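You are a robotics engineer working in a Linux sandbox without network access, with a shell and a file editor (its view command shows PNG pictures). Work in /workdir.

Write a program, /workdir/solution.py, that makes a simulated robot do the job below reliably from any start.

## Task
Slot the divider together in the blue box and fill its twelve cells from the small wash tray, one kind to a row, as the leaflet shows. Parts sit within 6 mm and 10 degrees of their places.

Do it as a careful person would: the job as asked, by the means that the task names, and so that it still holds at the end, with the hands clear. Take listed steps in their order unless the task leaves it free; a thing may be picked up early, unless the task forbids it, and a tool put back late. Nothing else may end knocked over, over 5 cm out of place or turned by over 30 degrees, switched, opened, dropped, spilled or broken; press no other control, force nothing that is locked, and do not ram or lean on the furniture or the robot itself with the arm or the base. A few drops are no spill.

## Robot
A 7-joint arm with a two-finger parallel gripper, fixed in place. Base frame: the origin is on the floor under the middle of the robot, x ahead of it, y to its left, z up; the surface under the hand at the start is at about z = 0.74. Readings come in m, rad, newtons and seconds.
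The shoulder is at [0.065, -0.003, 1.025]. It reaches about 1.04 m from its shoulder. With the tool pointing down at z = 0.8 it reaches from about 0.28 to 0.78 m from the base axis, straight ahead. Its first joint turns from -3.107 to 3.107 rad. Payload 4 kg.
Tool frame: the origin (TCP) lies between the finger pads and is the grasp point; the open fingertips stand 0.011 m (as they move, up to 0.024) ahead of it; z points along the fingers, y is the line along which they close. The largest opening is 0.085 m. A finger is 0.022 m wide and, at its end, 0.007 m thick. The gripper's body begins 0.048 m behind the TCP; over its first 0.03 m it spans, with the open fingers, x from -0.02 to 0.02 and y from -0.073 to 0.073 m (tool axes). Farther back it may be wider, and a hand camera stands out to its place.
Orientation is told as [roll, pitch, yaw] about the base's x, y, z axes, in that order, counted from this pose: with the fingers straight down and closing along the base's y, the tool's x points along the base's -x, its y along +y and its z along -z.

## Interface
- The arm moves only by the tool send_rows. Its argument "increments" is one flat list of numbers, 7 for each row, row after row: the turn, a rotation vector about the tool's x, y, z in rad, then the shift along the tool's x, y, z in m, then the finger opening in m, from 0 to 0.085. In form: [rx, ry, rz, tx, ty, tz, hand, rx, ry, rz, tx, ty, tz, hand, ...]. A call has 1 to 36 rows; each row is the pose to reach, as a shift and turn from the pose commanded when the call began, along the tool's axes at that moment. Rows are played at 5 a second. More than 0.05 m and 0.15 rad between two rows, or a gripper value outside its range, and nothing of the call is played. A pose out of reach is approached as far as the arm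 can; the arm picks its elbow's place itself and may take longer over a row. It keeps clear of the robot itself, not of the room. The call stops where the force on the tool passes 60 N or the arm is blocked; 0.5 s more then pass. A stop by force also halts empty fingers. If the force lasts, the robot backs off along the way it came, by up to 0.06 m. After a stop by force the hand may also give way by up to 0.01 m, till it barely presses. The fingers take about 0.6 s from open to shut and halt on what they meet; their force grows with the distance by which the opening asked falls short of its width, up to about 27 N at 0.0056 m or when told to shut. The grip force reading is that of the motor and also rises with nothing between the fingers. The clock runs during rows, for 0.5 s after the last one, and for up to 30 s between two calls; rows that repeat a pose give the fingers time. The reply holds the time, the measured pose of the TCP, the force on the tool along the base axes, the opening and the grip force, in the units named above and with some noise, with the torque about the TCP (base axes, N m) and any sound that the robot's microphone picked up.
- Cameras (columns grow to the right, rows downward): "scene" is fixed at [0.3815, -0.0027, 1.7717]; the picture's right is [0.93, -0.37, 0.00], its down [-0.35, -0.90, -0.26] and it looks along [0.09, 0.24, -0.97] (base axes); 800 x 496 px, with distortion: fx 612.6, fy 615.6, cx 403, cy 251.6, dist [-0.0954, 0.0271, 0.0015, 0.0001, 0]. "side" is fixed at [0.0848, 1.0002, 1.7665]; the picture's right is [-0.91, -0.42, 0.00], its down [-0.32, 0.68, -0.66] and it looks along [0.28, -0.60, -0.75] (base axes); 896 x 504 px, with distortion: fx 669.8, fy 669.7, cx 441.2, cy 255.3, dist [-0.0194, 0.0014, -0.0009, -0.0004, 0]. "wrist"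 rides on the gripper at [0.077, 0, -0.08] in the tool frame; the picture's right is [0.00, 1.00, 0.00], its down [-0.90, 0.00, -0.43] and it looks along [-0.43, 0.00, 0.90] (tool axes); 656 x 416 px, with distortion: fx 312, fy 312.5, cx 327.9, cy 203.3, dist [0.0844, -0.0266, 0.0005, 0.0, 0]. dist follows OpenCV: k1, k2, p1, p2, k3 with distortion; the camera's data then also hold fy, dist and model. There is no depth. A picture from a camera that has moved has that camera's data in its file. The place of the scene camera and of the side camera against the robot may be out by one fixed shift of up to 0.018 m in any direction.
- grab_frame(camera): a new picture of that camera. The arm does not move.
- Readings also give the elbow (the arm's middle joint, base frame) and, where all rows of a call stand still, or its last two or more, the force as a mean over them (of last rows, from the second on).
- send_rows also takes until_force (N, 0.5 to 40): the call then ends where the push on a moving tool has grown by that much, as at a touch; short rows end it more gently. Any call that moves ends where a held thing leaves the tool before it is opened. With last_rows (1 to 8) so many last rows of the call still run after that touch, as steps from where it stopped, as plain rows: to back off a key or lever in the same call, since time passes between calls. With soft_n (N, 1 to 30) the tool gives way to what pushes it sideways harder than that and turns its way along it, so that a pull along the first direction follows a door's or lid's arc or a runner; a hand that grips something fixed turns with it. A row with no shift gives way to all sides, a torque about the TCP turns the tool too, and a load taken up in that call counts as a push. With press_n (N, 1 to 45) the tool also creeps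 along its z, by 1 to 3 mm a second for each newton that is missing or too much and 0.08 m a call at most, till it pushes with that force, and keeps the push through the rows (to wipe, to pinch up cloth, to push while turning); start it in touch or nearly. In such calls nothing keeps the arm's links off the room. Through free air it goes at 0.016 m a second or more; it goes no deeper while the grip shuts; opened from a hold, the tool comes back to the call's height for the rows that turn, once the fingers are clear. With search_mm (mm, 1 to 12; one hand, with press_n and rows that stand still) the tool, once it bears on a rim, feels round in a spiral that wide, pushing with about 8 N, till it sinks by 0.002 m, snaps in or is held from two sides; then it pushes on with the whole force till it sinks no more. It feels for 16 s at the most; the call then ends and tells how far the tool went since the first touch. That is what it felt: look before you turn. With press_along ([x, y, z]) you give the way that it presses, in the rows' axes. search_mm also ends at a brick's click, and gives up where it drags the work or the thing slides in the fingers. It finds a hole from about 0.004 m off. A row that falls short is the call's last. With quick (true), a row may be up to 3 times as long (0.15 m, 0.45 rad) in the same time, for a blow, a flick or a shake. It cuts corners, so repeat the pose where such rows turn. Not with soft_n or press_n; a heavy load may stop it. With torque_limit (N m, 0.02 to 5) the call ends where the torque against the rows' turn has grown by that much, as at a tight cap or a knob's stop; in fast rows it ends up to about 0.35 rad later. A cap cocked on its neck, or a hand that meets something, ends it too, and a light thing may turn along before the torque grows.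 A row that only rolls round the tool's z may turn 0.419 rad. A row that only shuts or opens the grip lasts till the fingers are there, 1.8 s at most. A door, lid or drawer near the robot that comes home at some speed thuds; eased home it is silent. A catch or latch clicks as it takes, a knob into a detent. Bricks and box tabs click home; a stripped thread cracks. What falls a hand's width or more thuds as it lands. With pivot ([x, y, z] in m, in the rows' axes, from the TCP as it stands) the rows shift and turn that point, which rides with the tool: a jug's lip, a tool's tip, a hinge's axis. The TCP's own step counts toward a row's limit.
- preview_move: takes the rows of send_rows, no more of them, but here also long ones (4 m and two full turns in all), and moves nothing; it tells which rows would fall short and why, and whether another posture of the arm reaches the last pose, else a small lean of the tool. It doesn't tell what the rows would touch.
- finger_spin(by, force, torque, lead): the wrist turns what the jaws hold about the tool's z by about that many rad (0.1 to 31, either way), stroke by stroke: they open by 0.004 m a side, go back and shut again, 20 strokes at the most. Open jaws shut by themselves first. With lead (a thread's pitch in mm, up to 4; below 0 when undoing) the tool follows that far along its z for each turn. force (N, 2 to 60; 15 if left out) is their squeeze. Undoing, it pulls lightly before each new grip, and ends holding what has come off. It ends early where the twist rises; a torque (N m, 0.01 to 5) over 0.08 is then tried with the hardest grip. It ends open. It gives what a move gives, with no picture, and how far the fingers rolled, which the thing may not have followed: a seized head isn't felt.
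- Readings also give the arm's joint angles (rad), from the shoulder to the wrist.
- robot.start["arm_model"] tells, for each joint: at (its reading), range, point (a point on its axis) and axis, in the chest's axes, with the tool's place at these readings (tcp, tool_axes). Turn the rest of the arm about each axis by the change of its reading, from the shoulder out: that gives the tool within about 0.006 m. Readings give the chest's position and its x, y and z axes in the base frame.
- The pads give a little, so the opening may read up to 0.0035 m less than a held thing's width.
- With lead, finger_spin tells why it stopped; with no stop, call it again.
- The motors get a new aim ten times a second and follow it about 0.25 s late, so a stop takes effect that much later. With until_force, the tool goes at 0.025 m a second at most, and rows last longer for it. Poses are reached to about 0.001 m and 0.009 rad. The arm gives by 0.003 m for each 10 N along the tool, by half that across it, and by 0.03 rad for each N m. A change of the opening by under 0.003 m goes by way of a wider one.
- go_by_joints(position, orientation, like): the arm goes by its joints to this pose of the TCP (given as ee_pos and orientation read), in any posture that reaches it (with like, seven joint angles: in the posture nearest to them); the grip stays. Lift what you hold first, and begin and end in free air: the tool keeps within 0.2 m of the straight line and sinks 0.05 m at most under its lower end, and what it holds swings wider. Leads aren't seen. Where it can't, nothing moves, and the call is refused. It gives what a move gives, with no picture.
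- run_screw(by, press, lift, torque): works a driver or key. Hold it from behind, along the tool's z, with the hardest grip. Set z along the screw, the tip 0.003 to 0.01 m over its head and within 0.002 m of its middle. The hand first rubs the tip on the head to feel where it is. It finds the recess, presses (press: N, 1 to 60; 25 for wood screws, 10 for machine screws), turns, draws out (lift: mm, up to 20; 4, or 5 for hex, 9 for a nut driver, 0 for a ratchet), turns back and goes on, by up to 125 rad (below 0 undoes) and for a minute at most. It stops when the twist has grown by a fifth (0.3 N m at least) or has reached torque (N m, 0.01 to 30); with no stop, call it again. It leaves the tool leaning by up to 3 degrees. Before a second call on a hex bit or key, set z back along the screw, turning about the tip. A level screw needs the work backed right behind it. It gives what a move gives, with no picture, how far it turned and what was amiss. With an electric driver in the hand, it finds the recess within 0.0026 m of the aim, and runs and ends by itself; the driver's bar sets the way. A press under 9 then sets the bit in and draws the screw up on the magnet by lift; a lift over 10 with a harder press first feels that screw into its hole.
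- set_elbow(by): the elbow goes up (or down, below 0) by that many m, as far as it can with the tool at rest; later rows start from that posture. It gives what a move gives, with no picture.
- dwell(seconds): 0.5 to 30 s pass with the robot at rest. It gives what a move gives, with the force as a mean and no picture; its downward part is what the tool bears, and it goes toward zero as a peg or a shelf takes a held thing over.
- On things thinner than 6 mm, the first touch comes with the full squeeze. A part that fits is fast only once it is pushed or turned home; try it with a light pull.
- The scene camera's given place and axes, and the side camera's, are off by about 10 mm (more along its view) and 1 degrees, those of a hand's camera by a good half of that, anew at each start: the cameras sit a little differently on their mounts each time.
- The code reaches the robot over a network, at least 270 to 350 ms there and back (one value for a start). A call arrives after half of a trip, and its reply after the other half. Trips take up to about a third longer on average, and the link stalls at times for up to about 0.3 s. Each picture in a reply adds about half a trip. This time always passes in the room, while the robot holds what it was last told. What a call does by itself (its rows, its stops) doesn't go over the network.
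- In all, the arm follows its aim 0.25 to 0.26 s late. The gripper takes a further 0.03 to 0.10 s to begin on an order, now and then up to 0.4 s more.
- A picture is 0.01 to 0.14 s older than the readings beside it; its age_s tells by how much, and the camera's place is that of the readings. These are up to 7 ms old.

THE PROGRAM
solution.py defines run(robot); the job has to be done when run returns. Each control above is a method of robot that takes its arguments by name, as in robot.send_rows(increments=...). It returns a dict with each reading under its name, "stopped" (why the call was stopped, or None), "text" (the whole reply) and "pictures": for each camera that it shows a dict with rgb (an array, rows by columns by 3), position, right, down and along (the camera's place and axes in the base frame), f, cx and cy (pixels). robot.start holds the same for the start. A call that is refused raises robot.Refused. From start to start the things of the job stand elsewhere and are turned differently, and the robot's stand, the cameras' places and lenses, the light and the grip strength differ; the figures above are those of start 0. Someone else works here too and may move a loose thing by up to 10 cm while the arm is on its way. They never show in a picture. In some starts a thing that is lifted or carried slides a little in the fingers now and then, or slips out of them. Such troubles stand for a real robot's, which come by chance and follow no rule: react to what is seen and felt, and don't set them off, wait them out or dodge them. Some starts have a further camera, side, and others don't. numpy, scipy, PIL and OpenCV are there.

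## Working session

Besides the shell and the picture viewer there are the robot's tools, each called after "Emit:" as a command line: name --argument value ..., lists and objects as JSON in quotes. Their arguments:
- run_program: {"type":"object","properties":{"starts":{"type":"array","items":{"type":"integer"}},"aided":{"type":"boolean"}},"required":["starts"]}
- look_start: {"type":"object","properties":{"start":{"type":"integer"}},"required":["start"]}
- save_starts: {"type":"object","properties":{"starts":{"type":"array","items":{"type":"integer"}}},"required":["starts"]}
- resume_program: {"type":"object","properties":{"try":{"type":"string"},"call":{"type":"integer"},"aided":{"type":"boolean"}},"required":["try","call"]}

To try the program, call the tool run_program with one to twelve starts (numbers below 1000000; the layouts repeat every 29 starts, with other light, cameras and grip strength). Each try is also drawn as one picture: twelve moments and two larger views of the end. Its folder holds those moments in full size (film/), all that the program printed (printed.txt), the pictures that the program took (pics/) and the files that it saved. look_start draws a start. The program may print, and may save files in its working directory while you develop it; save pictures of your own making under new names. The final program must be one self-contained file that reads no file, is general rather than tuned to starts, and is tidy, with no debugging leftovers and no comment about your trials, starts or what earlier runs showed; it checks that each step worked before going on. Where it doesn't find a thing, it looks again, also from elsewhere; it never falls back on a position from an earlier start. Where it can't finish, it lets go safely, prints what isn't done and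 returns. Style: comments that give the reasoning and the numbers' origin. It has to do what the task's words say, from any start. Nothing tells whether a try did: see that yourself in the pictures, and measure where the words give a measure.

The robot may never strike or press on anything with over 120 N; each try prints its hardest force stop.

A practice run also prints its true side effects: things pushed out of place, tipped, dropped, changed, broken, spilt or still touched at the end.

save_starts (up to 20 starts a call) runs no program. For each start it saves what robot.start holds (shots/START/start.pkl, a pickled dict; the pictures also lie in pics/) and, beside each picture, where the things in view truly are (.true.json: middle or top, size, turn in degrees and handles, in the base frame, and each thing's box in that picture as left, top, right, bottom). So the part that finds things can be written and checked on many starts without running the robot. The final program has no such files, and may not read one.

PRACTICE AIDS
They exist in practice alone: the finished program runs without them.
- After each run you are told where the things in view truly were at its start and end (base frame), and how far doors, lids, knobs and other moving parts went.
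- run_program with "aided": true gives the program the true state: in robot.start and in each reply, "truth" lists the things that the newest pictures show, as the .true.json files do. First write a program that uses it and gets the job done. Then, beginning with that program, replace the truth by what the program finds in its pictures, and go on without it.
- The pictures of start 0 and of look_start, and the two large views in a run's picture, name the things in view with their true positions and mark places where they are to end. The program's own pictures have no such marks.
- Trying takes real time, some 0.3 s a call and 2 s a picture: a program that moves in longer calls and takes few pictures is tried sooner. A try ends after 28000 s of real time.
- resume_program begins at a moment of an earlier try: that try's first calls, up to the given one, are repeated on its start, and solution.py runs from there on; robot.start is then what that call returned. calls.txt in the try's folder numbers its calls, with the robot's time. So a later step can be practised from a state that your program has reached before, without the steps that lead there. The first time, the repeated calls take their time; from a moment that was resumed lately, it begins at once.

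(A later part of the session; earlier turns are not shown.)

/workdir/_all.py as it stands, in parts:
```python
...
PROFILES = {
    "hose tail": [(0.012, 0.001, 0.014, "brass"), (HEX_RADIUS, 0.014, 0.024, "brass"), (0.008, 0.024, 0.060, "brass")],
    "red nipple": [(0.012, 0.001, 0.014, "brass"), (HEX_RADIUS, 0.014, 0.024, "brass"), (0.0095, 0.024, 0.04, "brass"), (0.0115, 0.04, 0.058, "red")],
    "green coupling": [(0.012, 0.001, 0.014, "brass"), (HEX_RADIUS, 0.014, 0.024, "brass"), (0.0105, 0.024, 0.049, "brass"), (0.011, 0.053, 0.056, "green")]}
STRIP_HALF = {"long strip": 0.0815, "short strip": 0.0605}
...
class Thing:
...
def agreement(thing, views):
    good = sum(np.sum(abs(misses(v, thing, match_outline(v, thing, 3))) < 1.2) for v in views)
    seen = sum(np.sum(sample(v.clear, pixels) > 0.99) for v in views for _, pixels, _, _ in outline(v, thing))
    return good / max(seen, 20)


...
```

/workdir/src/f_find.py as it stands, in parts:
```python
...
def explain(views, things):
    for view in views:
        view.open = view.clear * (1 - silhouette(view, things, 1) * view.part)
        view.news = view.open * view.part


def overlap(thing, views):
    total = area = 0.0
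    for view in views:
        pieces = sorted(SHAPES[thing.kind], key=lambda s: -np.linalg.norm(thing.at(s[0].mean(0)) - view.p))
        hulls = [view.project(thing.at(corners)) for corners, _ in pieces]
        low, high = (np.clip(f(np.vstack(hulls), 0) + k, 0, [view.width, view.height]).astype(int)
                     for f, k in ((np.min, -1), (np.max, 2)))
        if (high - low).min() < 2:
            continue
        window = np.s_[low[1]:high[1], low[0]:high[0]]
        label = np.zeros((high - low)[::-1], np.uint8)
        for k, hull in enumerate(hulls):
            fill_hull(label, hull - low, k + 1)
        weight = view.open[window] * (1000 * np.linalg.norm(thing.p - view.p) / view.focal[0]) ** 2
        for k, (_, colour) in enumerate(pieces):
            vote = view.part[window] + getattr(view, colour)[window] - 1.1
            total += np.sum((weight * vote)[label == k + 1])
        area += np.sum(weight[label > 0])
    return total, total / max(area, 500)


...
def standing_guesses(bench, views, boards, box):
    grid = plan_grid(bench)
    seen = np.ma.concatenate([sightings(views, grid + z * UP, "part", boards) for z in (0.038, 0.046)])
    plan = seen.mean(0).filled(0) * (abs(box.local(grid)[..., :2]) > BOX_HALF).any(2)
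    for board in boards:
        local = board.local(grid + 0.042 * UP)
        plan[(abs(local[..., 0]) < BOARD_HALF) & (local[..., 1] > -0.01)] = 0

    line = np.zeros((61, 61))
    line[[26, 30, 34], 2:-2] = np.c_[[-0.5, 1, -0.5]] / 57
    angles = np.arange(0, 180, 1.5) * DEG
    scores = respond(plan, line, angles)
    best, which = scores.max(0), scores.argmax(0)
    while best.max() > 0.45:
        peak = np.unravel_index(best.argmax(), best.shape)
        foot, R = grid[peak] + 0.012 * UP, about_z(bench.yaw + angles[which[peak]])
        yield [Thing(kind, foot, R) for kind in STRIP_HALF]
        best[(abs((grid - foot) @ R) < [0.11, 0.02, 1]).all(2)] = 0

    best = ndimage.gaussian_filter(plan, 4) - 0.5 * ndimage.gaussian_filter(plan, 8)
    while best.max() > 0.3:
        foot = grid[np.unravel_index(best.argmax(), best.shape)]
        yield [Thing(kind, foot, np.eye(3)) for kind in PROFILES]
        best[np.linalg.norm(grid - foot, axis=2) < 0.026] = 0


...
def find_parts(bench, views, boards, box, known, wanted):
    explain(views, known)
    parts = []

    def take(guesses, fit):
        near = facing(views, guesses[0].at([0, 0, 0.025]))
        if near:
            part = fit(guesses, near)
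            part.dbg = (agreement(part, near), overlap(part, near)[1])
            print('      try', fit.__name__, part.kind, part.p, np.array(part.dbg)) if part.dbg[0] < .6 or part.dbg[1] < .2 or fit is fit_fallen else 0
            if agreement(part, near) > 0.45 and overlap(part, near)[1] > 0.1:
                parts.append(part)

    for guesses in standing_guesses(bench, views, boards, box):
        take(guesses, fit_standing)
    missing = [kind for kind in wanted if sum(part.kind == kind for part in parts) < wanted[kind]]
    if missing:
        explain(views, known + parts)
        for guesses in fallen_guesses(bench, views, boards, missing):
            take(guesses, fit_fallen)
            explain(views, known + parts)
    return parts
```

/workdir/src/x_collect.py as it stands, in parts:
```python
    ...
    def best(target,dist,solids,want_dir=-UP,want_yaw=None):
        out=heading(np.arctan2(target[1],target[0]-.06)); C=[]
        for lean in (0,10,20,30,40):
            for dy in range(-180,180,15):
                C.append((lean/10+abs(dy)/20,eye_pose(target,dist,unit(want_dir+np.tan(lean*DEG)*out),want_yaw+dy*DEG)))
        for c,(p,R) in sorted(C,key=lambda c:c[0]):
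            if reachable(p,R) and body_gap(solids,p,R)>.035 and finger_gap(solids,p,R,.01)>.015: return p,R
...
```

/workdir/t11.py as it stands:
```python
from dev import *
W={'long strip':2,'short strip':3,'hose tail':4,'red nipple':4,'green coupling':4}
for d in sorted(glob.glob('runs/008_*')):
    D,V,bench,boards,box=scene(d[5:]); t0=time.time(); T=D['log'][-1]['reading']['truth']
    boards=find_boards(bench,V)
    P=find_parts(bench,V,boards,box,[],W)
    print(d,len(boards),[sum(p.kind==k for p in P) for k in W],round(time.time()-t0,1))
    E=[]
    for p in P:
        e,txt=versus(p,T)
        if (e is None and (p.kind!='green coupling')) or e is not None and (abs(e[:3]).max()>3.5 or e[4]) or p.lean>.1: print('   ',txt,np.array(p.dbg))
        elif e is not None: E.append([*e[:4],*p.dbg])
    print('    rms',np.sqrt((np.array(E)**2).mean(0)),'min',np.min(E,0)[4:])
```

```bash
cd /workdir; python - <<'EOF'
s=open('src/f_find.py').read()
s=s.replace('''        best[(abs((grid - foot) @ R) < [0.11, 0.02, 1]).all(2)] = 0
''','''        off = abs((grid - foot) @ R)
        best[(off < [0.11, 0.02, 1]).all(2)] = 0
        plan[(off < [0.11, 0.004, 1]).all(2)] *= 0.5
''').replace('''    while best.max() > 0.3:
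        foot = grid[np.unravel_index(best.argmax(), best.shape)]
        yield [Thing(kind, foot, np.eye(3)) for kind in PROFILES]
        best[np.linalg.norm(grid - foot, axis=2) < 0.026] = 0
''','''    peaks = (best > 0.28) & (best == ndimage.maximum_filter(best, 15))
    for foot in grid[peaks][np.argsort(-best[peaks])]:
        yield [Thing(kind, foot, np.eye(3)) for kind in PROFILES]
''').replace("getattr(view, colour)[window] - 1.1","getattr(view, colour)[window] - (0.6 if thing.kind in STRIP_HALF else 1.1)")
s=s.replace('''            if agreement(part, near) > 0.45 and overlap(part, near)[1] > 0.1:
                parts.append(part)
''','''            if agreement(part, near) > least and overlap(part, near)[1] > 0.15:
                parts.append(part)
                explain(views, known + parts)
''').replace("def take(guesses, fit)","def take(guesses, fit, least)").replace("take(guesses, fit_standing)","take(guesses, fit_standing, 0.56)").replace('''take(guesses, fit_fallen)
            explain(views, known + parts)''',"take(guesses, fit_fallen, 0.4)")
open('src/f_find.py','w').write(s)
EOF
python t11.py
```

```text
      try fit_standing hose tail [-0.02  0.55  0.74] [0. 0.]
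      try fit_standing hose tail [0.23 0.63 0.74] [ 0.19 -0.98]
      try fit_standing hose tail [0.22 0.6  0.74] [ 0.17 -1.  ]
runs/008_start11 2 [2, 3, 4, 4, 4] 3.5
    rms [0.62 0.74 0.99 1.49 0.88 0.76] min [0.65 0.31]
      try fit_standing hose tail [0.3  0.55 0.74] [ 0.14 -0.98]
      try fit_standing hose tail [0.29 0.5  0.74] [ 0.32 -0.99]
      try fit_standing hose tail [0.29 0.5  0.74] [ 0.33 -0.99]
runs/008_start13 2 [2, 3, 4, 4, 4] 3.1
    rms [0.69 0.45 0.56 3.53 0.84 0.74] min [0.63 0.36]
      try fit_standing green coupling [0.38 0.59 0.74] [ 0.2  -1.01]
      try fit_standing hose tail [0.45 0.53 0.74] [ 0.21 -0.98]
runs/008_start20 2 [2, 3, 4, 4, 4] 3.6
    rms [0.36 0.57 0.58 2.18 0.91 0.83] min [0.82 0.49]
      try fit_standing long strip [0.28 0.41 0.75] [0.55 0.71]
      try fit_standing hose tail [0.25 0.44 0.74] [ 0.3  -0.15]
      try fit_fallen short strip [0.25 0.44 0.75] [0.85 0.88]
runs/008_start23 2 [2, 3, 4, 4, 4] 3.2
    rms [0.78 0.33 0.56 3.97 0.9  0.76] min [0.7  0.42]
      try fit_standing hose tail [0.83 0.32 0.74] [0.49 0.68]
      try fit_fallen red nipple [0.82 0.31 0.76] [0.96 0.8 ]
      try fit_fallen red nipple [0.9  0.32 0.7 ] [ 0.45 -0.25]
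runs/008_start32 2 [2, 3, 4, 4, 4] 4.2
    red nipple       [-0.76 -0.44  1.44] yaw 7.1 lean 96/96 [0.96 0.8 ]
    rms [0.44 0.57 0.54 3.34 0.85 0.8 ] min [0.64 0.56]
      try fit_standing hose tail [0.47 0.24 0.74] [0.48 0.36]
      try fit_fallen green coupling [0.48 0.23 0.77] [0.6  0.64]
      try fit_fallen green coupling [0.48 0.23 0.77] [ 0.55 -0.83]
runs/008_start37 2 [2, 3, 4, 4, 4] 4.6
    green coupling   [ 2.27 -3.23 -6.12] yaw 13.9 lean 134/98 [0.6  0.64]
    rms [0.35 0.41 0.43 2.34 0.93 0.77] min [0.81 0.48]
      try fit_standing hose tail [0.38 0.48 0.74] [0.15 0.18]
      try fit_standing hose tail [0.67 0.41 0.73] [ 0.16 -1.  ]
runs/008_start5 2 [2, 3, 4, 4, 4] 3.3
    rms [0.42 0.4  0.62 2.03 0.92 0.82] min [0.78 0.61]
      try fit_standing hose tail [0.3  0.52 0.74] [0. 0.]
      try fit_standing hose tail [0.37 0.39 0.74] [ 0.12 -1.  ]
      try fit_standing hose tail [0.36 0.33 0.74] [ 0.24 -1.02]
runs/008_start9 2 [2, 3, 4, 4, 4] 3.5
    rms [0.5  0.51 0.43 3.53 0.9  0.76] min [0.64 0.43]
```

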